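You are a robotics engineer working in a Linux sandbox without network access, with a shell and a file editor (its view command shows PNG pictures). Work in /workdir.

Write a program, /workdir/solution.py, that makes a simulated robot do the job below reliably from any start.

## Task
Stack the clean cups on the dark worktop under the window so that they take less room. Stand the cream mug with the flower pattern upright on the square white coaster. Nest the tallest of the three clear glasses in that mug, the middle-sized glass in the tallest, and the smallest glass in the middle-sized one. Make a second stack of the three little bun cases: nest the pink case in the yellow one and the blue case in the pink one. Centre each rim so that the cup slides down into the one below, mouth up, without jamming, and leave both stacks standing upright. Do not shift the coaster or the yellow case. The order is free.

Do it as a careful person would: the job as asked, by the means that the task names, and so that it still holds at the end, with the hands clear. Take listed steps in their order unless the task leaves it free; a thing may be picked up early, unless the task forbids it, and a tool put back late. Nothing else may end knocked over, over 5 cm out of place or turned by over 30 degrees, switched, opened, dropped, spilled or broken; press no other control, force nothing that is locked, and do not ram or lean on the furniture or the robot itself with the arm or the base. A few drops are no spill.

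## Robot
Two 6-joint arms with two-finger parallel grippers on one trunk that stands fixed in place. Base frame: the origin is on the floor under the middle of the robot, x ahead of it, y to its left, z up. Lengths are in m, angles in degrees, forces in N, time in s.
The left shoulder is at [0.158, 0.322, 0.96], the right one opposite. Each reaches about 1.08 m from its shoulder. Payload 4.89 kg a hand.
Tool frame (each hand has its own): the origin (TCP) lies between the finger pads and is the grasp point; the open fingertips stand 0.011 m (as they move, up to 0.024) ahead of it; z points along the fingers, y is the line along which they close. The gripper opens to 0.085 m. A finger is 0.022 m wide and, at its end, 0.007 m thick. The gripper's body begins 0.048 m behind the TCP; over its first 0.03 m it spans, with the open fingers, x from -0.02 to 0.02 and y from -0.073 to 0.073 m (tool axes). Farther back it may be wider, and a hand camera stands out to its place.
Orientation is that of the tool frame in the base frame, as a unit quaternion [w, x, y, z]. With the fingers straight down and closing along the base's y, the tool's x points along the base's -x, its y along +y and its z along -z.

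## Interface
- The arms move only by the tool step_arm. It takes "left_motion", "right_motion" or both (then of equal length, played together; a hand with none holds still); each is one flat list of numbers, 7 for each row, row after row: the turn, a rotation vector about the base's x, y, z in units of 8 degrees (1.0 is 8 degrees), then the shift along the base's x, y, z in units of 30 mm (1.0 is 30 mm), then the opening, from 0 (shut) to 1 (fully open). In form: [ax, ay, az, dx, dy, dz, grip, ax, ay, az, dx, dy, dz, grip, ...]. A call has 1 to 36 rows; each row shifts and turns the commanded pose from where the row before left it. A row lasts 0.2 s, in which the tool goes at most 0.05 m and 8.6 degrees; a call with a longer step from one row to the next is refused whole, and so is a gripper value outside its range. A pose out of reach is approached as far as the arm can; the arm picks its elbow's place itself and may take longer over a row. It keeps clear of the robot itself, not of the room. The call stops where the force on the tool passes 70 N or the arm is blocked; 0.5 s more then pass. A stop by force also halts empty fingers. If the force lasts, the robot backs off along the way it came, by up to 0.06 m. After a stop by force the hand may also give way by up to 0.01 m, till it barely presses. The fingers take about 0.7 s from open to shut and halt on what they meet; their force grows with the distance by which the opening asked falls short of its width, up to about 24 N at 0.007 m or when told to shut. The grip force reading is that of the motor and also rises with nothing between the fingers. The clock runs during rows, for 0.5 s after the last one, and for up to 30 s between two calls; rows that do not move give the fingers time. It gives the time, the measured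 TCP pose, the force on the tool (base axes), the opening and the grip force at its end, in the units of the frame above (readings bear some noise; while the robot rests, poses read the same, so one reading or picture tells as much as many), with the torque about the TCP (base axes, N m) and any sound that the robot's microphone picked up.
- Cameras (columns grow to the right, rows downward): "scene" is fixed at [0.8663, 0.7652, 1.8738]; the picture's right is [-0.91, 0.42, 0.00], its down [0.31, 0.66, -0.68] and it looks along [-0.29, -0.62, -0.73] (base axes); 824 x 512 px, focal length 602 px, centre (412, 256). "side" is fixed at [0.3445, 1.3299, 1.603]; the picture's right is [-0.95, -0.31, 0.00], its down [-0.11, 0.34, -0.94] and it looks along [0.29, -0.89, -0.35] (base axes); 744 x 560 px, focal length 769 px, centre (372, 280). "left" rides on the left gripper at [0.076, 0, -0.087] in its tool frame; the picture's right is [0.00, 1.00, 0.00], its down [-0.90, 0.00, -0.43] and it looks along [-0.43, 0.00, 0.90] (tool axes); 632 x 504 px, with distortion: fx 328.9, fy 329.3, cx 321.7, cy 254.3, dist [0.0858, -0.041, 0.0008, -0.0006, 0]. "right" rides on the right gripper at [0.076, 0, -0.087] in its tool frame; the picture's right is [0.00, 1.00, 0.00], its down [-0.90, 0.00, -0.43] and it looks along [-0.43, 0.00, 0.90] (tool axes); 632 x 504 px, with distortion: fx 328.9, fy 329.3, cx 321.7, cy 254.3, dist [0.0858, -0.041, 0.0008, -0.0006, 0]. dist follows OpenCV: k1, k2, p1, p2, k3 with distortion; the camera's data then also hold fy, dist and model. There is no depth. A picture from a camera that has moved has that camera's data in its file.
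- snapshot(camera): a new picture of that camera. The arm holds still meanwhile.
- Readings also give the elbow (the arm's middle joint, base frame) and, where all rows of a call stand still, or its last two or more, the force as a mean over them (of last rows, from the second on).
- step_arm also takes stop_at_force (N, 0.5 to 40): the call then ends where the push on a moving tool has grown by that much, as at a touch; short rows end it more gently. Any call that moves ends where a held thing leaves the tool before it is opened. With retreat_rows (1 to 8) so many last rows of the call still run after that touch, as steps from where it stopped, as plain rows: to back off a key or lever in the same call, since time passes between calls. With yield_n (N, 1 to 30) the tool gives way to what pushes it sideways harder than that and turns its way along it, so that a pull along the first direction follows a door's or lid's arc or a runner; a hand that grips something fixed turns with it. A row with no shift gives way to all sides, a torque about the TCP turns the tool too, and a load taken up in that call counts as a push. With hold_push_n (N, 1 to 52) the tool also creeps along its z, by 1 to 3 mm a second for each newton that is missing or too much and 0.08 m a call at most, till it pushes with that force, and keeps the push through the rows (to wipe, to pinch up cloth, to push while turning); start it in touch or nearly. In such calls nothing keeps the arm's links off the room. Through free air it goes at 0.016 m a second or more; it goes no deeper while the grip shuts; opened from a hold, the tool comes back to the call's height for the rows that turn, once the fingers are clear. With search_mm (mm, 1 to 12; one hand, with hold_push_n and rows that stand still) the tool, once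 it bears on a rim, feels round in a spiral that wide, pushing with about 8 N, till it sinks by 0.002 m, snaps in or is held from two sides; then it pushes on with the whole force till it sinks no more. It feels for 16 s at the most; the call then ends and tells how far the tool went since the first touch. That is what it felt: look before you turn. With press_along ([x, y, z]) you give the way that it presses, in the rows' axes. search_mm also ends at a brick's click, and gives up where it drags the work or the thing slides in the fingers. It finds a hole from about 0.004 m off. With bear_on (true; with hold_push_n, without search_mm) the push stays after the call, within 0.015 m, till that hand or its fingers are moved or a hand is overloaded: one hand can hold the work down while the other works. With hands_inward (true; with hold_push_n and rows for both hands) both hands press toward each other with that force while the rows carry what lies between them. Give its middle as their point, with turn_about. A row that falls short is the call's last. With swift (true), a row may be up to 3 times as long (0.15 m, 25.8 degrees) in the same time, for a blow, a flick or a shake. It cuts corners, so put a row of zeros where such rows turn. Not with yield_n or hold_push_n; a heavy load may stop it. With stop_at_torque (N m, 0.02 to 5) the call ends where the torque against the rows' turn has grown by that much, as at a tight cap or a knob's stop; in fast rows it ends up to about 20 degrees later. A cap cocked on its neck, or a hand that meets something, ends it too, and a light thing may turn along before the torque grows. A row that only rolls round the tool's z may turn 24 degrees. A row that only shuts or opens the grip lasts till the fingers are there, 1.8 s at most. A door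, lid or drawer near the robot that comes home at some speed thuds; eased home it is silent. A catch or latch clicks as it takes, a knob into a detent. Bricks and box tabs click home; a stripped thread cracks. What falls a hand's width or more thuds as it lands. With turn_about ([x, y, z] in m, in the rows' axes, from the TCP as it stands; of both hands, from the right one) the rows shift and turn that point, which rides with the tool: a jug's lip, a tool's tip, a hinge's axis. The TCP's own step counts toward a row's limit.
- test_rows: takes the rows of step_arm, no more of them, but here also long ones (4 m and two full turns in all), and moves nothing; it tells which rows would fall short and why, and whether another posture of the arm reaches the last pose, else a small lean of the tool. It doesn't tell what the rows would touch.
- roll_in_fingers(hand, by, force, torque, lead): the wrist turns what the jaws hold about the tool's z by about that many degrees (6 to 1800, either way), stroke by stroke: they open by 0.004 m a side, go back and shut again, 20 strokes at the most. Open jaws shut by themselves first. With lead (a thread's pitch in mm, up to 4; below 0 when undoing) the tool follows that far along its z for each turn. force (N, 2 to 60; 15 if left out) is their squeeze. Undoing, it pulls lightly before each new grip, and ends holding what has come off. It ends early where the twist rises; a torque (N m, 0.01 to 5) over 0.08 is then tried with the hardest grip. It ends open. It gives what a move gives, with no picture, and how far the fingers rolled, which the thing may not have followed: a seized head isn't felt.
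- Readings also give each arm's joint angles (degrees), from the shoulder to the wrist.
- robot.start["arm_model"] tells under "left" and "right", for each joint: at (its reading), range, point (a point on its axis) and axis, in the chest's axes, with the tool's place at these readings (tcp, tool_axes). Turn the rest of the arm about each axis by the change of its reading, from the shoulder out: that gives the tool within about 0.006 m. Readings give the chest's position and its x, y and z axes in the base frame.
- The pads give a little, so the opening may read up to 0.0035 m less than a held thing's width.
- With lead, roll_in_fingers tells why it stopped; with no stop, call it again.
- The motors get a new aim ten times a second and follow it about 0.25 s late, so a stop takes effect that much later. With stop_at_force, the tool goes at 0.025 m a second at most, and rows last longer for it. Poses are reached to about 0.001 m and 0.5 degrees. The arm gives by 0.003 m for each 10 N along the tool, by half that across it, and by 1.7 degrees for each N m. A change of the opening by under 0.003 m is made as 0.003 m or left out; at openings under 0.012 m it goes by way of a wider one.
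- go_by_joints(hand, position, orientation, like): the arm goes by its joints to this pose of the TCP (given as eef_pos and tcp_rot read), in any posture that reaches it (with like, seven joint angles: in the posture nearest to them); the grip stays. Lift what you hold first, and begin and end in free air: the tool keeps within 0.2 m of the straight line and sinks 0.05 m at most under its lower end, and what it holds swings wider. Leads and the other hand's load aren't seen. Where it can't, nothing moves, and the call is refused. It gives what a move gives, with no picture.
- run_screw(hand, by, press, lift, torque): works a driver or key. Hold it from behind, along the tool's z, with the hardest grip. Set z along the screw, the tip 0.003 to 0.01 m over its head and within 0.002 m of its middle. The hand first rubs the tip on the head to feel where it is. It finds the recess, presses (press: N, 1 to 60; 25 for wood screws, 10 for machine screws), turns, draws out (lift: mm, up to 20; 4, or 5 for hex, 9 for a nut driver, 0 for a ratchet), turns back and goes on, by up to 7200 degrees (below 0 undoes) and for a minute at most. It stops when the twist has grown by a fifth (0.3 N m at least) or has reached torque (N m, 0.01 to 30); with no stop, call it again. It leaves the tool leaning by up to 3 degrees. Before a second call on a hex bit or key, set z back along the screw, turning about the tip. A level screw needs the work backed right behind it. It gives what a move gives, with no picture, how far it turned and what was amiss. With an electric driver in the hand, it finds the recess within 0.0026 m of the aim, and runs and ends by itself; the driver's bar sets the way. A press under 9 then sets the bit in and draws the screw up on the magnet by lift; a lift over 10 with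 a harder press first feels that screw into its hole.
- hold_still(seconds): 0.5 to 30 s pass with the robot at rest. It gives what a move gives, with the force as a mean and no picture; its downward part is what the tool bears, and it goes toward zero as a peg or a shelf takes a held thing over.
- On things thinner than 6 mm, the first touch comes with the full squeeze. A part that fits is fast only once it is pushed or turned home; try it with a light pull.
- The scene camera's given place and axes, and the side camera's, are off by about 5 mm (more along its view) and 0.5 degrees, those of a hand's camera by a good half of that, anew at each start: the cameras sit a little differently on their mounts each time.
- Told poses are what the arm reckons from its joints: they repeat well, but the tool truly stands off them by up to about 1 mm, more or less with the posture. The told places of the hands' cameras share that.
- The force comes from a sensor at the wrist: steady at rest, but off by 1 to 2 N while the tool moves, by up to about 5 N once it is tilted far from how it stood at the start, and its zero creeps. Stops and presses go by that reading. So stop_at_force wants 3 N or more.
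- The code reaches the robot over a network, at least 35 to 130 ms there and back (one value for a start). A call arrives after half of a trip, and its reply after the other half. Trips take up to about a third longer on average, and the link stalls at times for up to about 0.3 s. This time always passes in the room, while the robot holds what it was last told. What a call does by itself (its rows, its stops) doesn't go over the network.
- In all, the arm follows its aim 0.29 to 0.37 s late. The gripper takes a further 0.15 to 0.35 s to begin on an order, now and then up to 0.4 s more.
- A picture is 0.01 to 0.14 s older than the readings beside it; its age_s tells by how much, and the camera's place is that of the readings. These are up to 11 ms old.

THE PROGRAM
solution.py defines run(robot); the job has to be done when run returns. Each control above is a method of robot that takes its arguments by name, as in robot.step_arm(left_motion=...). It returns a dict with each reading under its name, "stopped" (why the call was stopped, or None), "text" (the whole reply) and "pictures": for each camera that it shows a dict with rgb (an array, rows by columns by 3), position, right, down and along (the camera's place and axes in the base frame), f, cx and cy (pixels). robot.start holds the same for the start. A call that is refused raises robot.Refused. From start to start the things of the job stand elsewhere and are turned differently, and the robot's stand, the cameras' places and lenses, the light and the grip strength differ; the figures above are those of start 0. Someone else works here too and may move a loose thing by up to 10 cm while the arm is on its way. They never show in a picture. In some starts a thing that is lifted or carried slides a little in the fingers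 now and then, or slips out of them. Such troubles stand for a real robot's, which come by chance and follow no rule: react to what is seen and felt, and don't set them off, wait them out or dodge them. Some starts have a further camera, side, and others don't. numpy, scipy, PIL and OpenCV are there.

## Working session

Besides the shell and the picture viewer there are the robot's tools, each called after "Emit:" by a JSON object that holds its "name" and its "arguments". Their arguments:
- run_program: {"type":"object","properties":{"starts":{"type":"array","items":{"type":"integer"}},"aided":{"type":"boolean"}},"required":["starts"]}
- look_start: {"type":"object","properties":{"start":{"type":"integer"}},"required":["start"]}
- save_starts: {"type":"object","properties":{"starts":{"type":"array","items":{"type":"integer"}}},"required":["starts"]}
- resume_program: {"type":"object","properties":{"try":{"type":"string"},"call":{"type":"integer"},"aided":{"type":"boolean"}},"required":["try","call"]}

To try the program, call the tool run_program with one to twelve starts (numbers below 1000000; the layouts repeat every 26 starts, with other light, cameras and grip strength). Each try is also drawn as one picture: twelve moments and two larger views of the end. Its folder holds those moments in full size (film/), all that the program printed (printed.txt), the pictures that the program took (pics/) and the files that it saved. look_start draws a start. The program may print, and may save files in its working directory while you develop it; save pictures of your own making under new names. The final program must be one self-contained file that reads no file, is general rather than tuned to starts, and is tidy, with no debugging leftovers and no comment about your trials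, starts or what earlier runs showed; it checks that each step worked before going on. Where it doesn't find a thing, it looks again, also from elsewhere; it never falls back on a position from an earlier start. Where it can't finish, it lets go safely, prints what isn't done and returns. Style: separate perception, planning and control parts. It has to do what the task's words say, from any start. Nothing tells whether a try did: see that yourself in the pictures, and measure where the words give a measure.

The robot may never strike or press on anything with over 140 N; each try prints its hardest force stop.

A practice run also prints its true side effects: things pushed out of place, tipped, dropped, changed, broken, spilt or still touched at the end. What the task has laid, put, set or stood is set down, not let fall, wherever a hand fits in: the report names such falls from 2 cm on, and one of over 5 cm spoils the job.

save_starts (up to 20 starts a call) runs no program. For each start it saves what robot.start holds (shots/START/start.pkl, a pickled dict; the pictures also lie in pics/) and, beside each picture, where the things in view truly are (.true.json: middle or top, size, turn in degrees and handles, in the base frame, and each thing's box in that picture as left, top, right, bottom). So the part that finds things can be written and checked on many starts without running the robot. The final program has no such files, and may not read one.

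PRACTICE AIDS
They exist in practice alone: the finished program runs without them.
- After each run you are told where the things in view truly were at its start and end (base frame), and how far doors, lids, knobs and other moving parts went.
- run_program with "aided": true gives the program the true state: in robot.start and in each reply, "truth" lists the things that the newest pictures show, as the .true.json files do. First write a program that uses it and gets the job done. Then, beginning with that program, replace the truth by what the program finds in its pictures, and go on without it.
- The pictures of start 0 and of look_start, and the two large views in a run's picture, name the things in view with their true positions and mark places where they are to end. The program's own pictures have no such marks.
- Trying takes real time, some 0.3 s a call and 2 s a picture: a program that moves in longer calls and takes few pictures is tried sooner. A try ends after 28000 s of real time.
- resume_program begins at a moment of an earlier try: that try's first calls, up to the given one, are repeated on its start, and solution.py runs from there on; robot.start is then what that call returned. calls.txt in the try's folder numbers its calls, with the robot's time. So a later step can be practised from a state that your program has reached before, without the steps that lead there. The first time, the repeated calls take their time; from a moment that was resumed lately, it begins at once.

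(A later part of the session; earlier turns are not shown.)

```bash
cd /workdir && ls -la . src dev runs && wc -l src/* && cat src/10_head.py src/20_model.py
```

```text
.:
total 88
drwxr-xr-x  8 agent agent  4096 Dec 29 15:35 .
drwxr-xr-x 22 root  root   4096 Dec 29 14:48 ..
drwxr-xr-x  2 agent agent  4096 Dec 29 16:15 dev
drwxr-xr-x  2 agent agent  4096 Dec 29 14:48 pics
drwxr-xr-x  9 agent agent  4096 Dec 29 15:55 runs
drwxr-xr-x 28 agent agent  4096 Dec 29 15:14 shots
-rw-r--r--  1 agent agent 54817 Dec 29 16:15 solution.py
drwxr-xr-x  2 agent agent  4096 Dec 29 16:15 src
drwxr-xr-x  3 agent agent  4096 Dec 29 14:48 start0

dev:
total 5364
drwxr-xr-x 2 agent agent   4096 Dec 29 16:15 .
drwxr-xr-x 8 agent agent   4096 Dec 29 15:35 ..
-rw-r--r-- 1 agent agent   6445 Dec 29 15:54 aided1.py
-rw-r--r-- 1 agent agent   3953 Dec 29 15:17 base0.py
-rw-r--r-- 1 agent agent    172 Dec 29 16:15 build.sh
-rw-r--r-- 1 agent agent   2217 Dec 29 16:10 cal.py
-rw-r--r-- 1 agent agent   2757 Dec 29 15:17 exp1.py
-rw-r--r-- 1 agent agent   4185 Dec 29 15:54 exp2.py
-rw-r--r-- 1 agent agent   2408 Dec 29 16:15 hooks.py
-rw-r--r-- 1 agent agent   1396 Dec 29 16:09 lib.py
-rw-r--r-- 1 agent agent    441 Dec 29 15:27 logm.py
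-rw-r--r-- 1 agent agent    687 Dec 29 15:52 logv.py
-rw-r--r-- 1 agent agent 805752 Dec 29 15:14 m0.jpg
-rw-r--r-- 1 agent agent 833961 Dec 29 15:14 m1.jpg
-rw-r--r-- 1 agent agent 899883 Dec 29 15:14 m2.jpg
-rw-r--r-- 1 agent agent 930352 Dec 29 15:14 m3.jpg
-rw-r--r-- 1 agent agent    527 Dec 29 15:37 mkaided.py
-rw-r--r-- 1 agent agent    706 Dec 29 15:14 mont.py
-rw-r--r-- 1 agent agent    828 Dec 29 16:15 q.py
-rw-r--r-- 1 agent agent    627 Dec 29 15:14 survey.py
-rw-r--r-- 1 agent agent    362 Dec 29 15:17 t1.py
-rw-r--r-- 1 agent agent   1910 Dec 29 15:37 tplan.py
-rw-r--r-- 1 agent agent   1724 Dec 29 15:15 truth.py
-rw-r--r-- 1 agent agent    835 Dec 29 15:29 v0.py
-rw-r--r-- 1 agent agent 443480 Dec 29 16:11 z.jpg
-rw-r--r-- 1 agent agent 213197 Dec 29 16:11 z.png
-rw-r--r-- 1 agent agent 410393 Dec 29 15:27 z1.jpg
-rw-r--r-- 1 agent agent 439693 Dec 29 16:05 za.jpg
-rw-r--r-- 1 agent agent 403361 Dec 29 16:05 zb.jpg

runs:
total 36
drwxr-xr-x 9 agent agent 4096 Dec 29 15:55 .
drwxr-xr-x 8 agent agent 4096 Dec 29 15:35 ..
drwxr-xr-x 4 agent agent 4096 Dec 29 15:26 003_start0
drwxr-xr-x 4 agent agent 4096 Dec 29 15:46 004_start1
drwxr-xr-x 4 agent agent 4096 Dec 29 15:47 004_start16
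drwxr-xr-x 4 agent agent 4096 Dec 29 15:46 004_start21
drwxr-xr-x 4 agent agent 4096 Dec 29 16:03 005_start1
drwxr-xr-x 4 agent agent 4096 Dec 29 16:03 005_start21
drwxr-xr-x 4 agent agent 4096 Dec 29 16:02 005_start3

src:
total 68
drwxr-xr-x 2 agent agent  4096 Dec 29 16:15 .
drwxr-xr-x 8 agent agent  4096 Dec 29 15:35 ..
-rw-r--r-- 1 agent agent  1165 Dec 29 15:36 10_head.py
-rw-r--r-- 1 agent agent  6380 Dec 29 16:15 20_model.py
-rw-r--r-- 1 agent agent 12001 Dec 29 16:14 30_see.py
-rw-r--r-- 1 agent agent 17420 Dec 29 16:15 40_plan.py
-rw-r--r-- 1 agent agent  3955 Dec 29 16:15 50_control.py
-rw-r--r-- 1 agent agent 11488 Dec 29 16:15 60_job.py
   39 src/10_head.py
  165 src/20_model.py
  248 src/30_see.py
  362 src/40_plan.py
   83 src/50_control.py
  266 src/60_job.py
 1163 total
"""Nest the glasses in the mug on the coaster, and the bun cases in one another.

The hands work tilted forward with the camera on top, so that the camera looks
straight down into the cup between the fingers.  The glass stack is built from
the inside out, which keeps the last slide of each glass short, and is then
stood on the coaster as a whole.

Parts: the model of things and room, perception, planning, control, the job.
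Lengths are in metres and angles in degrees, all in the robot's base frame.
"""
from dataclasses import dataclass

import cv2
import numpy as np
from scipy import ndimage, optimize
from scipy.spatial.transform import Rotation, Slerp

UP = np.array([0.0, 0.0, 1.0])


def unit(vectors):
    return vectors / np.linalg.norm(vectors, axis=-1, keepdims=True)


def bearing(angle):
    """Level unit vectors at the given angles from the x axis."""
    angle = np.radians(angle)
    return np.stack([np.cos(angle), np.sin(angle), np.zeros_like(angle)], -1)


def at_height(xy, z):
    return np.array([xy[0], xy[1], z], float)


def gap(a, b):
    """Level distance between two points."""
    return float(np.hypot(a[0] - b[0], a[1] - b[1]))


# ======================================================================
# Model: the things and the room
# ======================================================================

WORKTOP = 0.910


@dataclass(frozen=True)
class Shape:
    kind: str
    height: float
    width: float        # across the rim, as the fingers meet it
    seat: float = 0.0   # from its foot up to the foot of what stands in or on it
    rim: float = 0.0    # radius of the circle that its rim draws in a picture
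    depths: tuple = ()  # how far below the rim the fingers may reach, best first


BUN_CASE = Shape("case", 0.031, 0.0680, 0.013, 0.0335, (0.010,))
SHAPES = {  # the easiest to tell from the others come first
    "yellow case": BUN_CASE,
    "pink case": BUN_CASE,
    "blue case": BUN_CASE,
    "coaster": Shape("coaster", 0.005, 0.0950, 0.005),
    "mug": Shape("mug", 0.098, 0.0796, 0.006, 0.0398, (0.020, 0.010)),
    "tall glass": Shape("glass", 0.100, 0.0676, 0.009, 0.0318, (0.014,)),
    "middle glass": Shape("glass", 0.080, 0.0556, 0.009, 0.0257, (0.007,)),
    "small glass": Shape("glass", 0.070, 0.0497, 0.009, 0.0227, (0.014,)),
}
HANDLE_SPOKES = (0.050, 0.068)  # where the mug's handle is, from the mug's axis
HANDLE_RADIUS = 0.011
HANDLE_SPAN = (0.022, 0.086)    # its lowest and highest point over the mug's foot

# The kitchen, measured from the middle of the fruit bowl.
FRUIT_BOWL = Shape("bowl", 0.065, 0.230, rim=0.115)
FREE_WORKTOP = ((-0.425, -0.48), (0.14, 0.53))
KITCHEN_POSTS = (  # x, y, radius, top
    (0.000, 0.000, 0.118, 0.978),   # fruit bowl
    (0.000, 0.000, 0.100, 1.020),   # fruit
    (0.097, 0.166, 0.080, 0.980),   # small bowl
    (0.095, -0.243, 0.095, 1.100),  # toaster
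    (0.060, -0.354, 0.095, 1.100),
)
KITCHEN_BOXES = (  # lowest and highest corner
    ((-0.43, -0.75, 0.000), (0.20, 1.50, WORKTOP)),  # worktop
    ((-0.34, -0.70, WORKTOP), (0.00, -0.49, 1.150)),  # bread bin
    ((-0.39, -0.70, 1.303), (0.09, -0.35, 1.600)),   # microwave
    ((-0.37, -0.70, 1.275), (0.00, -0.36, 1.310)),   # its brackets
    ((-0.35, -0.40, 1.330), (-0.22, -0.31, 1.560)),  # its dial and handle
)
UNSEEN_WORKTOP = ((0.55, -1.0, 0.0), (1.5, 1.5, 1.03))  # kept out of until the bowl is found


class Thing:
    """A thing of the job and where it is believed to be."""

    def __init__(self, name):
        self.name = name
        self.shape = SHAPES[name]
        self.xy = None
        self.yaw = 0.0       # of the mug's handle or the coaster's edges
        self.support = None  # what it stands in or on, if not the bare worktop
        self.load = None     # what stands in or on it

    @property
    def foot(self):
        if self.support is None:
            return WORKTOP
        return self.support.foot + self.support.shape.seat

    @property
    def level(self):
        return self.foot + self.shape.height

    @property
    def mouth(self):
        """The middle of its rim."""
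        return at_height(self.xy, self.level)

    @property
    def stack(self):
        """Itself and all that it carries."""
        return [self] + (self.load.stack if self.load else [])

    @property
    def root(self):
        """The member of its stack that stands on the worktop."""
        return self.support.root if self.support else self

    @property
    def face(self):
        """The member of its stack whose rim stands for the stack, seen from above."""
        covered = self.load is not None and self.shape.kind in ("case", "coaster")
        return self.load.face if covered else self

    def put(self, xy, support=None):
        if self.support is not None:
            self.support.load = None
        self.support = support
        if support is not None:
            support.load = self
        for thing in self.stack:
            thing.xy = None if xy is None else np.array(xy[:2], float)

    def posts(self):
        """Upright cylinders (x, y, radius, top) that enclose it, the body first."""
        radius = self.shape.width * (0.65 if self.shape.kind == "coaster" else 0.5)
        posts = [(*self.xy, radius, self.level)]
        if self.shape.kind == "mug":
            posts += [(*(self.xy + spoke * bearing(self.yaw)[:2]), HANDLE_RADIUS,
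                       self.foot + HANDLE_SPAN[1]) for spoke in HANDLE_SPOKES]
        return posts


class World:
    """All that is known of the worktop."""

    def __init__(self):
        self.things = {name: Thing(name) for name in SHAPES}
        self.bowl = None

    def __getitem__(self, name):
        return self.things[name]

    @property
    def standing(self):
        """The things that stand on the bare worktop."""
        return [thing for thing in self.things.values() if thing.support is None]

    def fixed_posts(self):
        return [(x + self.bowl[0], y + self.bowl[1], radius, top) for x, y, radius, top in KITCHEN_POSTS]

    def obstacles(self, without=(), open_to=()):
        """The room less some things, and less the bodies of those that are worked on."""
        if self.bowl is None:
            return Obstacles(np.zeros((0, 4)), np.array([UNSEEN_WORKTOP]))
        posts = self.fixed_posts()
        for thing in self.things.values():
            if thing.xy is not None and thing not in without:
                posts += thing.posts()[1 if thing in open_to else 0:]
        return Obstacles(np.array(posts), np.array(KITCHEN_BOXES) + at_height(self.bowl, 0))

    def on_worktop(self, xy, margin):
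        low, high = np.array(FREE_WORKTOP) + self.bowl
        return np.all((xy >= low + margin) & (xy <= high - margin), axis=-1)


@dataclass
class Obstacles:
    posts: np.ndarray
    boxes: np.ndarray

    def clearance(self, balls):
        """The least distance from sets of balls (..., n, [x, y, z, radius])."""
        balls = balls.astype(np.float32)
        x, y, z, radius = np.moveaxis(balls, -1, 0)
        least = np.full(x.shape, np.inf, np.float32)
        for px, py, size, top in self.posts.tolist():
            aside = np.maximum(np.sqrt((x - px) ** 2 + (y - py) ** 2) - size, 0)
            least = np.minimum(least, aside ** 2 + np.maximum(z - top, 0) ** 2)
        for low, high in self.boxes.tolist():
            least = np.minimum(least, sum((v - np.clip(v, a, b)) ** 2
                                          for v, a, b in zip((x, y, z), low, high)))
        return (np.sqrt(least) - radius).min(-1)
```

```bash
cd /workdir && cat src/30_see.py
```

```text
# ======================================================================
# Perception: outlines in pictures that are redrawn as seen from above
# ======================================================================

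SURVEY_AREA = ((0.52, -0.68), (1.38, 0.52))
CASE_HUES = {"yellow case": 48.0, "pink case": 346.0, "blue case": 194.0}
FAINT = 0.02         # contrast below this hardly counts as an edge
LEAST_MATCH = {"bowl": 0.17, "coaster": 0.25, "mug": 0.30, "glass": 0.30, "case": 0.22}
PAD_FACE = ((0.0444, 0.0496), (-0.0250, 0.0095))  # y and z span of a finger's upper face


class View:
    """A hand camera's picture, with the tool's pose and opening at the time."""

    def __init__(self, picture, tool_position, tool_axes, opening, mount_error):
        self.rgb = picture["rgb"].astype(np.float32)
        self.axes = np.array([picture["right"], picture["down"], picture["along"]]).T
        self.told_position = np.array(picture["position"])
        self.focal = np.array([picture["f"], picture.get("fy", picture["f"])])
        self.centre = np.array([picture["cx"], picture["cy"]])
        self.distortion = picture.get("dist", np.zeros(5))
        self.tool_position, self.tool_axes, self.opening = tool_position, tool_axes, opening
        self.correct(mount_error)

    def correct(self, mount_error):
        """Allow for the camera sitting so far off its told place, in tool axes."""
        self.position = self.told_position + self.tool_axes @ mount_error
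        self.open_to_room = np.ones(self.rgb.shape[:2], np.uint8)
        for part in finger_parts(self.opening):
            corners = self.project(self.from_tool(part)).astype(np.int32)
            cv2.fillConvexPoly(self.open_to_room, cv2.convexHull(corners), 0)

    def from_tool(self, points):
        return self.tool_position + points @ self.tool_axes.T

    def project(self, points):
        local = (points - self.position) @ self.axes
        x, y = (np.clip(local[..., i] / np.maximum(local[..., 2], 1e-3), -1.3, 1.3) for i in (0, 1))
        k1, k2, p1, p2, k3 = self.distortion
        r2 = x * x + y * y
        gain = 1 + r2 * (k1 + r2 * (k2 + r2 * k3))
        bent = np.stack([x * gain + 2 * p1 * x * y + p2 * (r2 + 2 * x * x),
                         y * gain + 2 * p2 * x * y + p1 * (r2 + 2 * y * y)], -1)
        return (bent * self.focal + self.centre).astype(np.float32)

    def sample(self, points):
        """The colours at a grid of points, and which of them are in sight."""
        pixels = self.project(points)
        return (cv2.remap(self.rgb, pixels, None, cv2.INTER_LINEAR, borderMode=cv2.BORDER_REPLICATE),
                cv2.remap(self.open_to_room, pixels, None, cv2.INTER_NEAREST))


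def finger_parts(opening):
    """Corners, in tool axes, of the pads and links that hide the room from the camera."""
    tip, side = fingertip(opening), opening / 2
    pad = [(x, side + y, tip - back) for x in (-0.012, 0.012)
           for y, back in ((-0.001, -0.001), (0.009, -0.001), (-0.001, 0.04), (0.018, 0.04))]
    link = [(x, y, z) for x in (-0.014, 0.020)
            for y, z in ((side - 0.002, tip - 0.04), (side + 0.022, tip - 0.034), (0.075, -0.06), (0.02, -0.06))]
    return [np.array(part) * [1, sign, 1] for part in (pad, link) for sign in (-1, 1)]


def find_mount_error(views):
    """Where a camera really sits, from the lit upper faces of its open fingers."""
    (inner, outer), (rear, tip) = PAD_FACE
    rims = [((y, z), (way, 0)) for z in np.linspace(rear, tip, 18)[1:-1] for y, way in ((inner, 1), (outer, -1))]
    rims += [((y, rear), (0, 1)) for y in np.linspace(inner, outer, 12)[1:-1]]
    edge = np.array([(PAD_HALF_WIDTH, sign * y, z) for (y, z), _ in rims for sign in (-1, 1)])
    inward = np.array([(0.0, sign * y, z) for _, (y, z) in rims for sign in (-1, 1)])

    def contrast(errors, reach):
        total = 0.0
        for view in views:
            for sign in (1, -1):
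                points = view.from_tool(edge + sign * reach * inward - errors[:, None])
                total = total + sign * view.sample(points)[0].mean((1, 2))
        return total

    error = np.zeros(3)
    for step, count in ((0.0008, 12), (0.0003, 4), (0.0001, 4)):
        offsets = step * np.arange(-count, count + 1)
        errors = error + np.stack(np.meshgrid(offsets, offsets, offsets), -1).reshape(-1, 3)
        error = errors[np.argmax(contrast(errors, max(step, 0.0004)))]
    return error


def tone_of(rgb, name):
    """Lightness or, for a bun case, how purely each colour is the case's own."""
    if name not in CASE_HUES:
        return np.log(rgb.mean(-1) + 25.0)
    angles = np.radians(CASE_HUES[name] - np.array([0, 120, 240], np.float32))
    purity = rgb @ np.cos(angles) - 1.2 * np.abs(rgb @ np.sin(angles))
    return np.maximum(purity, 0) / (rgb.max(-1) + 25.0)


class Chart:
    """What some views show on one level, laid over each other on a grid of places.

    Its relief is near 1 on the side of an edge that has the stronger tone, and
    near -1 on the other side or on a dark line.
    """

    def __init__(self, views, name, low, high, level, step):
        self.step = step
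        self.places = np.stack(np.meshgrid(np.arange(low[0], high[0], step),
                                           np.arange(low[1], high[1], step), indexing="ij"), -1)
        points = np.dstack([self.places, np.full(self.places.shape[:2], level)]).astype(np.float32)
        relief, shade, count = 0.0, 0.0, 1e-6
        for view in views:
            rgb, seen = view.sample(points)
            tone = tone_of(rgb, name)
            contrast = cv2.GaussianBlur(tone, (0, 0), 1.0) - cv2.GaussianBlur(tone, (0, 0), 2.6)
            relief = relief + seen * contrast / np.hypot(contrast, FAINT)
            shade = shade + seen * tone
            count = count + seen.astype(np.float32)
        self.relief = relief / (count + (0.3 if len(views) > 1 else 0.0))
        self.likeness = 1.0
        if name in CASE_HUES:
            self.likeness = np.minimum(cv2.GaussianBlur(shade / count, (0, 0), 0.012 / step) / 0.2, 1.0)

    @classmethod
    def around(cls, views, name, centre, radius, step):
        return cls(views, name, centre - radius, centre + radius, centre[2], step)

    def near(self, xy, radius):
        return np.hypot(self.places[..., 0] - xy[0], self.places[..., 1] - xy[1]) < radius

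    def match(self, outline):
        """For each place, how well the relief fits an outline (x, y, weight) centred there."""
        size = int(np.abs(outline[:, :2]).max() / self.step) + 2
        cells = outline[:, :2] / self.step + size
        corner = np.floor(cells).astype(int)
        kernel = np.zeros((2 * size + 1, 2 * size + 1), np.float32)
        for offset in np.ndindex(2, 2):
            share = np.prod(1 - np.abs(cells - corner - offset), -1)
            np.add.at(kernel, tuple((corner + offset).T), share * outline[:, 2])
        kernel /= np.abs(kernel).sum()
        return self.likeness * cv2.filter2D(self.relief, -1, kernel, borderType=cv2.BORDER_CONSTANT)

    def best(self, outlines, allowed):
        """Which of some outlines fits best, where among the allowed places, and how well."""
        tops = []
        for outline in outlines:
            scores = self.match(outline)
            cell = np.unravel_index(np.argmax(np.where(allowed, scores, -1)), scores.shape)
            tops.append((float(scores[cell]), self.places[cell] + self.step * summit(scores, cell)))
        index = int(np.argmax([score for score, _ in tops]))
        return index, tops[index][1], tops[index][0]


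def summit(scores, cell):
    """Where, within half a cell, the parabolas through a cell and its neighbours peak."""
    patch = np.pad(scores, 1, "edge")[cell[0]:cell[0] + 3, cell[1]:cell[1] + 3]
    before, here, after = np.stack([patch[:, 1], patch[1]], -1)
    return np.clip((after - before) / np.maximum(2 * (2 * here - before - after), 1e-6), -0.5, 0.5)


def circle(radius, weight):
    return radius * bearing(np.arange(0.0, 360.0, 1.0)) + weight * UP


def square(width, weight):
    normals = np.repeat(np.arange(0.0, 360.0, 90.0), 90)
    along = np.tile(np.linspace(-0.5, 0.5, 90), 4)[:, None]
    return width * (bearing(normals) / 2 + along * bearing(normals + 90)) + weight * UP


def turned(outline, yaw):
    return Rotation.from_euler("z", yaw, degrees=True).apply(outline)


def outline_of(shape, step):
    """The light and dark lines by which a thing is known from above."""
    side = 1.5 * step
    if shape.kind == "coaster":
        return np.vstack([square(shape.width - 2 * side, 1.0), square(shape.width + 2 * side, -1.0)])
    if shape.kind == "glass":
        lines = ((shape.rim, -1.0), (shape.rim - 2.2 * side, 0.4), (shape.rim + 2.2 * side, 0.4))
    else:
        lines = ((shape.rim - side, 1.0), (shape.rim + side, -1.0))
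    return np.vstack([circle(*line) for line in lines])


@dataclass
class Sighting:
    xy: np.ndarray
    score: float
    yaw: float = 0.0
    rise: float = 0.0  # how much higher than supposed it is, going by its size


def find_bowl(views):
    """The middle of the fruit bowl, the landmark of the kitchen, or None."""
    chart = Chart(views, "bowl", *SURVEY_AREA, WORKTOP + FRUIT_BOWL.height, 0.002)
    _, xy, score = chart.best([outline_of(FRUIT_BOWL, chart.step)], True)
    return xy if score >= LEAST_MATCH["bowl"] else None


def find_handle(views, mug, xy):
    """The direction in which the mug's handle points."""
    chart = Chart.around(views, mug.name, at_height(xy, mug.foot + 0.080), 0.090, 0.00125)
    bar = np.array([(spoke, sign * aside, weight) for spoke in np.linspace(0.046, 0.072, 22)
                    for aside, weight in ((0.004, 1.0), (0.008, -1.0)) for sign in (-1, 1)])
    yaws = np.arange(0.0, 360.0, 4.0)
    return yaws[chart.best([turned(bar, yaw) for yaw in yaws], chart.near(xy, 0.0015))[0]]


def search(views, world):
    """Find all that stands on the worktop; gives the sightings, by thing."""
    sightings = {}
    low, high = np.array(FREE_WORKTOP) + world.bowl + [[-0.05], [0.05]]
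    for thing in world.standing:
        face = thing.face
        chart = Chart(views, face.name, low, high, face.level, 0.00125)
        allowed = world.on_worktop(chart.places, 0.012)
        for x, y, radius, _ in world.fixed_posts():
            allowed &= ~chart.near((x, y), radius)
        for other, sighting in sightings.items():
            if "coaster" not in (thing.name, other.name):
                allowed &= ~chart.near(sighting.xy, 0.42 * (thing.shape.width + other.shape.width))
        yaws = np.arange(0.0, 90.0, 3.0) if face.shape.kind == "coaster" else [0.0]
        index, xy, score = chart.best([turned(outline_of(face.shape, chart.step), yaw) for yaw in yaws], allowed)
        if score >= LEAST_MATCH[face.shape.kind]:
            yaw = find_handle(views, face, xy) if face.shape.kind == "mug" else yaws[index]
            sightings[thing] = Sighting(xy, score, yaw)
    return sightings


def locate(view, thing, mouth, reach=0.015, squeeze=1.0):
    """Measure a thing that should have its rim about here, or give None.

    A bun case is squeezed to that share of its width between the fingers.
    """
    shape = thing.shape
    chart = Chart.around([view], thing.name, mouth, reach + 0.75 * shape.width, 0.0005 + 0.0003 * (shape.kind == "coaster"))
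    outline = outline_of(shape, chart.step)
    if shape.kind == "coaster":
        variants = [(thing.yaw + turn, 1.0) for turn in np.arange(-4.5, 4.6, 1.5)]
    else:
        ahead = np.cross(UP, view.tool_axes[:, 1])
        variants = [(np.degrees(np.arctan2(ahead[1], ahead[0])), size) for size in np.linspace(0.91, 1.09, 19)]
    outlines = [turned(outline * [size, size * squeeze, 1], yaw) for yaw, size in variants]
    index, xy, score = chart.best(outlines, chart.near(mouth, reach))
    if score < LEAST_MATCH[shape.kind]:
        return None
    return Sighting(xy, score, rise=(view.position[2] - mouth[2]) * (1 - 1 / variants[index][1]))
```

```bash
cd /workdir && cat src/40_plan.py src/50_control.py
```

```text
# ======================================================================
# Planning: reach, clearance and the choice of grips and paths
# ======================================================================

FULL_OPENING = 0.085
PAD_HALF_WIDTH = 0.011
CASE_SQUEEZE = 0.052     # holds a bun case with little more than a newton
HOVER = 0.045            # how far over a grip or a release the hand looks down
LEAST_CLEARANCE = 0.004
GOOD_CLEARANCE = 0.020
FIXED = ("coaster", "yellow case")
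TILTS = (45, 38, 52, 30, 58)
SWINGS = np.arange(-56.0, 57.0, 4.0)  # headings tried, from the line to the shoulder


def tool_axes(heading, tilt):
    """The tool leaning forward from straight down, jaws level, camera on top."""
    ahead, tilt = bearing(np.asarray(heading, float)), np.radians(tilt)
    x = np.cos(tilt) * ahead + np.sin(tilt) * UP
    z = np.sin(tilt) * ahead - np.cos(tilt) * UP
    return np.stack([x, np.cross(z, x), z], -1)


def fingertip(opening):
    """How far the fingertips stand ahead of the TCP; they swing out as they shut."""
    link, spread = 0.05715, 0.0376
    swing = spread - (FULL_OPENING - opening) / 2
    return 0.011 + np.sqrt(link ** 2 - swing ** 2) - np.sqrt(link ** 2 - spread ** 2)


def lowest_corner(opening):
    """The point midway between the pads' lowest corners, in tool axes."""
    return np.array([-PAD_HALF_WIDTH, 0.0, fingertip(opening)])


def hand_balls(opening):
    """Balls (x, y, z, radius) in tool axes that enclose the hand."""
    tip, side = fingertip(opening), opening / 2
    balls = []
    for sign in (-1, 1):
        for x in (-1, 1):
            balls += [(0.008 * x, sign * (side + 0.0035), tip - back, 0.0045)
                      for back in (0.003, 0.013, 0.023, 0.033)]
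            balls += [(0.008 * x, sign * (side + 0.014), tip - 0.042, 0.010)]
            balls += [(0.008 * x, sign * y, z, 0.014)
                      for y in (0.010, 0.035, 0.060) for z in (-0.060, -0.085)]
        balls += [(-0.050, 0.010 * sign, z, 0.016) for z in (-0.096, -0.120)]
    balls += [(0.0, 0.0, z, 0.046) for z in (-0.115, -0.150, -0.185)]
    balls += [(0.082, 0.0, -0.100, 0.026)]
    return np.array(balls)


def cup_balls(cup, mouths, yaws):
    """Balls that enclose the foot of a carried cup, and a mug's handle."""
    shape, size = cup.shape, 0.005
    spokes = bearing(np.arange(0.0, 360.0, 22.5)) * (shape.width / 2 - size)
    points = mouths[..., None, :] + spokes + (size - shape.height) * UP
    balls = [np.concatenate([points, np.full(points.shape[:-1] + (1,), size)], -1)]
    if shape.kind == "mug":
        for spoke in HANDLE_SPOKES:
            for z in np.linspace(HANDLE_SPAN[0] + HANDLE_RADIUS, HANDLE_SPAN[1] - HANDLE_RADIUS, 3):
                point = mouths + spoke * bearing(yaws) + (z - shape.height) * UP
                size = np.full(point.shape[:-1] + (1,), HANDLE_RADIUS)
                balls.append(np.concatenate([point, size], -1)[..., None, :])
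    return np.concatenate(balls, -2)


class Kinematics:
    """One arm with its elbow up; all methods take arrays of poses."""

    UPPER_ARM, FOREARM, SIDE_STEP, WRIST, TOOL = 0.425, 0.392, 0.134, 0.100, 0.242
    LEAST_BEND = 14.0

    def __init__(self, start, hand):
        model = start["arm_model"][hand]
        self.hand = hand
        self.side = 1.0 if hand == "right" else -1.0
        self.base = np.array(start["chest position"]) + model["point"][0]
        self.limits = np.array(model["range"]) + [1.0, -1.0]
        self.limits[2] = 0.0
        self.limits[3, 0] = self.LEAST_BEND

    def heading_to(self, xy):
        return np.degrees(np.arctan2(xy[1] - self.base[1], xy[0] - self.base[0]))

    def lookout(self, x, outward, z, tilt):
        """A tool pose so far out on the arm's own side, facing away from its shoulder."""
        position = np.array([x, -self.side * outward, z])
        return position, tool_axes(self.heading_to(position) + 4 * self.side, tilt)

    def inverse(self, position, axes):
        """Joint angles for tool poses, and whether these lie within the limits."""
        y, z = axes[..., 1], axes[..., 2]
        wrist = position - self.TOOL * z - self.base
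        span = np.maximum(np.hypot(wrist[..., 0], wrist[..., 1]), self.SIDE_STEP)
        pan = np.arctan2(wrist[..., 1], wrist[..., 0]) - self.side * np.arcsin(self.SIDE_STEP / span)
        ahead = bearing(np.degrees(pan))
        left = np.cross(UP, ahead)
        link = unit(np.cross(z, left))
        knuckle = wrist - self.WRIST * link
        out, up = (knuckle * ahead).sum(-1), knuckle[..., 2]
        a, b = self.UPPER_ARM, self.FOREARM
        bend = np.arccos(np.clip((out ** 2 + up ** 2 - a * a - b * b) / (2 * a * b), -1, 1))
        lean = np.arctan2(out, up) - np.arctan2(b * np.sin(bend), a + b * np.cos(bend))
        pitch = np.arctan2(link[..., 2], (link * ahead).sum(-1))
        splay = np.arccos(self.side * (z * left).sum(-1))
        level = np.cross(link, z)
        roll = np.arctan2((np.cross(level, y) * z).sum(-1), (level * y).sum(-1))
        joints = np.degrees(np.stack([self.side * pan, lean, 0 * pan, bend, lean + bend + pitch,
                                      splay, self.side * roll], -1))
        return joints, np.all((joints >= self.limits[:, 0]) & (joints <= self.limits[:, 1]), -1)

    def forward(self, joints):
        """Tool position and axes, and balls that enclose the forearm and the wrist."""
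        pan, lean, _, bend, pitch, splay, roll = np.radians(np.moveaxis(joints, -1, 0))[..., None]
        ahead = bearing(np.degrees(self.side * pan[..., 0]))
        left = np.cross(UP, ahead)
        inward = self.side * left
        elbow = self.base + self.UPPER_ARM * (np.sin(lean) * ahead + np.cos(lean) * UP)
        knuckle = elbow + self.FOREARM * (np.sin(lean + bend) * ahead + np.cos(lean + bend) * UP)
        link = np.cos(pitch - lean - bend) * ahead + np.sin(pitch - lean - bend) * UP
        z = np.sin(splay) * np.cross(left, link) + np.cos(splay) * inward
        level = np.cross(link, z)
        y = np.cos(roll) * level + self.side * np.sin(roll) * np.cross(z, level)
        bend_point = knuckle + self.SIDE_STEP * inward
        wrist = bend_point + self.WRIST * link
        points = [knuckle + step * inward for step in (-0.015, 0.030, 0.080)]
        points += [knuckle + share * (elbow - knuckle) for share in (0.12, 0.25, 0.5)]
        points += [bend_point + step * link for step in (-0.020, 0.040)]
        points += [wrist + step * z for step in (-0.020, 0.020)]
        points = np.stack(points, -2)
        balls = np.concatenate([points, np.full(points.shape[:-1] + (1,), 0.048)], -1)
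        return wrist + self.TOOL * z, np.stack([np.cross(y, z), y, z], -1), balls

    def clearance(self, joints, opening, obstacles):
        position, axes, arm = self.forward(joints)
        local = hand_balls(opening)
        points = position[..., None, :] + local[:, :3] @ np.swapaxes(axes, -1, -2)
        radii = np.broadcast_to(local[:, 3:], points.shape[:-1] + (1,))
        return obstacles.clearance(np.concatenate([np.concatenate([points, radii], -1), arm], -2))

    def assess(self, position, axes, opening, obstacles):
        """Joint angles and clearance of tool poses; -1 where they are out of reach."""
        axes = np.broadcast_to(axes, position.shape + (3,))
        joints, reached = self.inverse(position, axes)
        return joints, np.where(reached, self.clearance(joints, opening, obstacles), -1.0)


@dataclass
class Grip:
    """How a hand holds a cup: across the rim, between the pads' lowest corners."""
    shape: Shape
    tilt: float
    depth: float

    def __post_init__(self):
        slope = np.tan(np.radians(self.tilt))
        ahead = self.depth * (1 / slope - slope) / 4
        self.mouth = lowest_corner(self.closed) + [ahead, 0, self.depth] @ tool_axes(0, self.tilt)

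    @property
    def closed(self):
        """The opening while the cup is held; a bun case gives a little."""
        return CASE_SQUEEZE if self.shape.kind == "case" else self.shape.width

    @property
    def squeeze(self):
        """The opening to ask for."""
        return self.closed - (0.0 if self.shape.kind == "case" else 0.008)

    @property
    def wide(self):
        return min(self.shape.width + 0.014, FULL_OPENING)

    def pose(self, mouth, heading):
        """The tool pose that has the middle of the cup's rim at the given point."""
        axes = tool_axes(heading, self.tilt)
        return mouth - axes @ self.mouth, axes

    def lowest(self, support):
        """The height of the rim once the cup is seated or the fingers meet the rim below."""
        if support is None:
            return WORKTOP + self.shape.height
        seated = support.foot + support.shape.seat + self.shape.height
        return max(seated, support.level + self.depth)


@dataclass
class Transfer:
    """Take the cup and set it in or on the support, or else down at a free spot."""
    cup: Thing
    support: Thing
    spot: np.ndarray
    arm: Kinematics
    grip: Grip
    pick_heading: float
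    place_heading: float
    cost: float

    @property
    def goal(self):
        return self.spot if self.support is None else self.support.xy

    @property
    def entry(self):
        return entry_height(self.cup, self.support)


def entry_height(cup, support):
    """The height of a cup's rim while its foot passes just over the support."""
    return (WORKTOP if support is None else support.level) + cup.shape.height + 0.013


def crowding(clearance):
    """The cost of little clearance."""
    cost = 8.0 * (np.maximum(GOOD_CLEARANCE - clearance, 0) / GOOD_CLEARANCE) ** 2
    return np.where(clearance < LEAST_CLEARANCE, np.inf, cost)


class Planner:
    def __init__(self, world, arms):
        self.world = world
        self.arms = arms

    def stances(self, arm, grip, xy, heights, obstacles):
        """For each heading over a place: its cost, and which way the wrist is rolled."""
        headings = arm.heading_to(xy) + SWINGS
        mouths = np.array([at_height(xy, z) for z in heights])[:, None]
        joints, clearance = arm.assess(*grip.pose(mouths, headings), grip.wide, obstacles)
        stretch = np.maximum(40.0 - joints[..., 3].min(0), 0) / 18.0
        roll = np.sign(joints[..., 6])
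        cost = crowding(clearance.min(0)) + stretch ** 2 + (SWINGS / 35.0) ** 2 + 0.7 * (roll[0] < 0)
        steady = np.all((roll == roll[0]) & (np.abs(joints[..., 6]) < arm.limits[6, 1] - 4), 0)
        return headings, np.where(steady, cost, np.inf), roll[0]

    def transfer(self, cup, support=None, spot=None):
        """The best way for either arm to move the cup, or None."""
        goal = spot if support is None else support.xy
        at_pick = self.world.obstacles(open_to=cup.stack)
        at_place = self.world.obstacles(without=cup.stack, open_to=[support])
        options = []
        for arm in self.arms:
            for tilt in TILTS:
                for rank, depth in enumerate(cup.shape.depths):
                    grip = Grip(cup.shape, tilt, depth)
                    rim, lowest = cup.mouth[2], grip.lowest(support)
                    picks, pick_cost, pick_roll = self.stances(
                        arm, grip, cup.xy, (rim, rim + HOVER), at_pick)
                    if not np.isfinite(pick_cost).any():
                        continue
                    places, place_cost, place_roll = self.stances(
                        arm, grip, goal, (lowest, lowest + HOVER, entry_height(cup, support)), at_place)
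                    cost = pick_cost[:, None] + place_cost + ((tilt - 44) / 10) ** 2 + 1.5 * rank
                    cost[pick_roll[:, None] != place_roll] = np.inf
                    yaws = cup.yaw + places - picks[:, None]
                    cost += self.handle_cost(cup, at_height(goal, lowest), yaws, at_place)
                    for index in np.argsort(cost, axis=None)[:3]:
                        i, j = np.unravel_index(index, cost.shape)
                        if np.isfinite(cost[i, j]):
                            options.append(Transfer(cup, support, spot, arm, grip,
                                                    picks[i], places[j], cost[i, j]))
        options.sort(key=lambda option: option.cost)
        return next((o for o in options[:10] if self.carry(o, cup.mouth, o.pick_heading)), None)

    def detour(self, cup, support):
        """A move of either cup to a free spot, after which the one can go into the other."""
        low, high = np.array(FREE_WORKTOP) + self.world.bowl
        spots = np.mgrid[low[0] + 0.07:high[0]:0.04, low[1] + 0.07:high[1] - 0.06:0.04].reshape(2, -1).T
        for moved in (cup, support):
            if moved.root.name in FIXED or moved.support is not None:
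                continue
            home, posts = moved.xy, self.world.obstacles(without=moved.stack).posts
            room = (np.linalg.norm(spots[:, None] - posts[:, :2], axis=-1) - posts[:, 2]).min(1)
            way = sum(np.linalg.norm(spots - thing.xy, axis=1) for thing in (cup, support))
            order = np.argsort(way + np.abs(spots[:, 1]) + 0.5 * spots[:, 0])
            for spot in spots[order[room[order] > moved.shape.width / 2 + 0.055]][:12]:
                first = self.transfer(moved, spot=spot)
                moved.put(spot)
                second = first and self.transfer(cup, support)
                moved.put(home)
                if second:
                    return first
        return None

    @staticmethod
    def handle_cost(cup, mouth, yaws, obstacles):
        if cup.shape.kind != "mug":
            return 0.0
        balls = cup_balls(cup, np.broadcast_to(mouth, yaws.shape + (3,)), yaws)
        return crowding(obstacles.clearance(balls[..., -6:, :]) + 0.004)

    def carry(self, plan, start, heading):
        """Waypoints (rim's middle, heading) to just over the goal, no higher than need be."""
        cup, grip = plan.cup, plan.grip
        obstacles = self.world.obstacles(without=cup.stack)
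        shares = np.linspace(0, 1, int(gap(start, plan.goal) / 0.015) + 2)
        track = start[:2] + shares[:, None] * (plan.goal - start[:2])
        headings = heading + shares * (plan.place_heading - heading)
        heights = plan.entry + 0.012 * np.arange(-9, 11)
        heights = heights[heights >= WORKTOP + cup.shape.height + 0.012]
        mouths = np.zeros((len(heights), len(track), 3))
        mouths[..., :2], mouths[..., 2] = track, heights[:, None]
        _, for_arm = plan.arm.assess(*grip.pose(mouths, headings), grip.closed, obstacles)
        yaws = np.broadcast_to(cup.yaw + headings - plan.pick_heading, mouths.shape[:-1])
        for_cup = obstacles.clearance(cup_balls(cup, mouths, yaws))
        for margin in (0.012, LEAST_CLEARANCE):
            free = (np.minimum(for_arm, for_cup) >= margin) & (heights[:, None] >= start[2] - 0.006)
            level, path = 0, []
            for step in range(len(track) - 1):
                levels = level + np.flatnonzero(free[level:, step] & free[level:, step + 1])
                if not levels.size:
                    break
                level = levels[0]
                path += [(mouths[level, k], headings[k]) for k in (step, step + 1)]
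            else:
                return path
        return None

    def travel(self, arm, joints, opening, position, axes):
        """Joint angles, closely spaced, that take the empty hand to a pose, or None."""
        obstacles = self.world.obstacles()
        goal, reached = arm.inverse(position, axes)
        if not reached:
            return None
        routes = [[joints, goal]]
        for height, back in ((1.09, 0.0), (1.13, 0.08), (1.16, 0.2)):
            leave, arrive = (self.raised(arm, q, height, back) for q in (joints, goal))
            routes.append([joints, leave, arrive, goal])
        best, most = None, LEAST_CLEARANCE
        for route in routes:
            path = joint_path(arm, route)
            clearance = arm.clearance(path, opening, obstacles)
            if clearance.min() >= min(0.035, clearance[0] - 0.001, clearance[-1] - 0.001):
                return path
            if clearance[1:].min() > most:
                best, most = path, clearance[1:].min()
        return best

    @staticmethod
    def raised(arm, joints, height, back):
        """The same pose lifted clear of the cups, drawn in as far as the reach demands."""
        position, axes, _ = arm.forward(joints)
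        inward = -bearing(arm.heading_to(position))
        points = at_height(position, max(position[2], height)) + np.arange(back, 0.3, 0.02)[:, None] * inward
        found, _ = arm.inverse(points, np.broadcast_to(axes, (len(points), 3, 3)))
        lifted = found[np.argmax(found[:, 3] > 25.0)]
        lifted[6] = joints[6]
        return lifted


def joint_path(arm, route):
    """Joint angles along a route, so close together that each step fits in a row."""
    path = [route[0]]
    for start, end in zip(route, route[1:]):
        position, axes, _ = arm.forward(np.linspace(start, end, 13))
        shift = np.linalg.norm(np.diff(position, axis=0), axis=1).max()
        turn = np.degrees(Rotation.from_matrix(axes[1:] @ np.swapaxes(axes[:-1], 1, 2)).magnitude()).max()
        steps = int(np.ceil(12 * max(shift / 0.030, turn / 7.5) - 0.05))
        path += list(np.linspace(start, end, steps + 1)[1:])
    return np.array(path if len(path) > 1 else [route[0], route[-1]])


# ======================================================================
# Control: moving one arm
# ======================================================================

class Setback(Exception):
    """A step did not go as planned; the job looks again and plans anew."""


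class Arm:
    ROW_SHIFT, ROW_TURN, MOST_ROWS = 0.030, 8.0, 36

    def __init__(self, robot, hand):
        self.robot = robot
        self.hand = hand
        self.kinematics = Kinematics(robot.start, hand)
        self.opening = FULL_OPENING
        self.mount_error = None
        self.read(robot.start)

    def read(self, reply):
        w, x, y, z = reply[f"{self.hand}_tcp_rot"]
        self.axes = Rotation.from_quat([x, y, z, w]).as_matrix()
        self.position = np.array(reply[f"{self.hand}_eef_pos"], float)
        self.joints = np.array(reply[f"{self.hand}_joint angles"], float)
        self.force = np.array(reply[f"{self.hand}_contact_force"], float)
        self.width = reply[f"{self.hand}_gripper_width"]

    def play(self, positions, axes, rest=1, touch=None):
        """Go through poses, a row each; with touch, tell whether that force ended it."""
        positions = np.concatenate([[self.position], positions])
        axes = np.concatenate([[self.axes], axes])
        turns = Rotation.from_matrix(axes[1:] @ np.swapaxes(axes[:-1], 1, 2)).as_rotvec(degrees=True)
        steps = np.hstack([turns / self.ROW_TURN, np.diff(positions, axis=0) / self.ROW_SHIFT])
        steps = np.vstack([steps, np.zeros((rest, 6))])
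        rows = np.hstack([steps, np.full((len(steps), 1), min(self.opening / FULL_OPENING, 1.0))])
        options = {} if touch is None else {"stop_at_force": touch}
        for first in range(0, len(rows), self.MOST_ROWS):
            motion = {f"{self.hand}_motion": rows[first:first + self.MOST_ROWS].ravel().tolist()}
            reply = self.robot.step_arm(**motion, **options)
            self.read(reply)
            if reply["stopped"]:
                if touch is not None and "force" in reply["stopped"]:
                    return True
                raise Setback(f"the {self.hand} arm was {reply['stopped']}")
        return False

    def follow(self, joints):
        positions, axes, _ = self.kinematics.forward(joints[1:])
        self.play(positions, axes)

    def glide(self, poses, pace=0.020, **options):
        """Go straight from pose to pose at so many metres a row, easing in and out."""
        positions = np.array([self.position] + [pose[0] for pose in poses])
        turns = Rotation.from_matrix([self.axes] + [pose[1] for pose in poses])
        lengths = np.maximum(np.linalg.norm(np.diff(positions, axis=0), axis=1) / pace,
                             np.degrees((turns[1:] * turns[:-1].inv()).magnitude()) / 4.0)
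        times = np.concatenate([[0.0], np.cumsum(lengths + 1e-6)])
        speeds = np.ones(int(times[-1]) + 2)
        speeds[[0, -1]] = 0.5
        ticks = np.minimum(np.cumsum(speeds) / speeds.sum() * times[-1], times[-1])
        points = np.stack([np.interp(ticks, times, column) for column in positions.T], -1)
        return self.play(points, Slerp(times, turns)(ticks).as_matrix(), **options)

    def shift(self, step, **options):
        return self.glide([(self.position + step, self.axes)], **options)

    def set_opening(self, opening):
        self.opening = opening
        self.play([self.position], [self.axes], rest=3)

    def look(self):
        picture = self.robot.snapshot(camera=self.hand)["pictures"][self.hand]
        error = np.zeros(3) if self.mount_error is None else self.mount_error
        return View(picture, self.position, self.axes, self.width, error)

    def calibrate(self, views):
        """Learn from the first pictures where the camera sits, and correct them."""
        if self.mount_error is None:
            self.mount_error = find_mount_error(views)
            for view in views:
                view.correct(self.mount_error)
```

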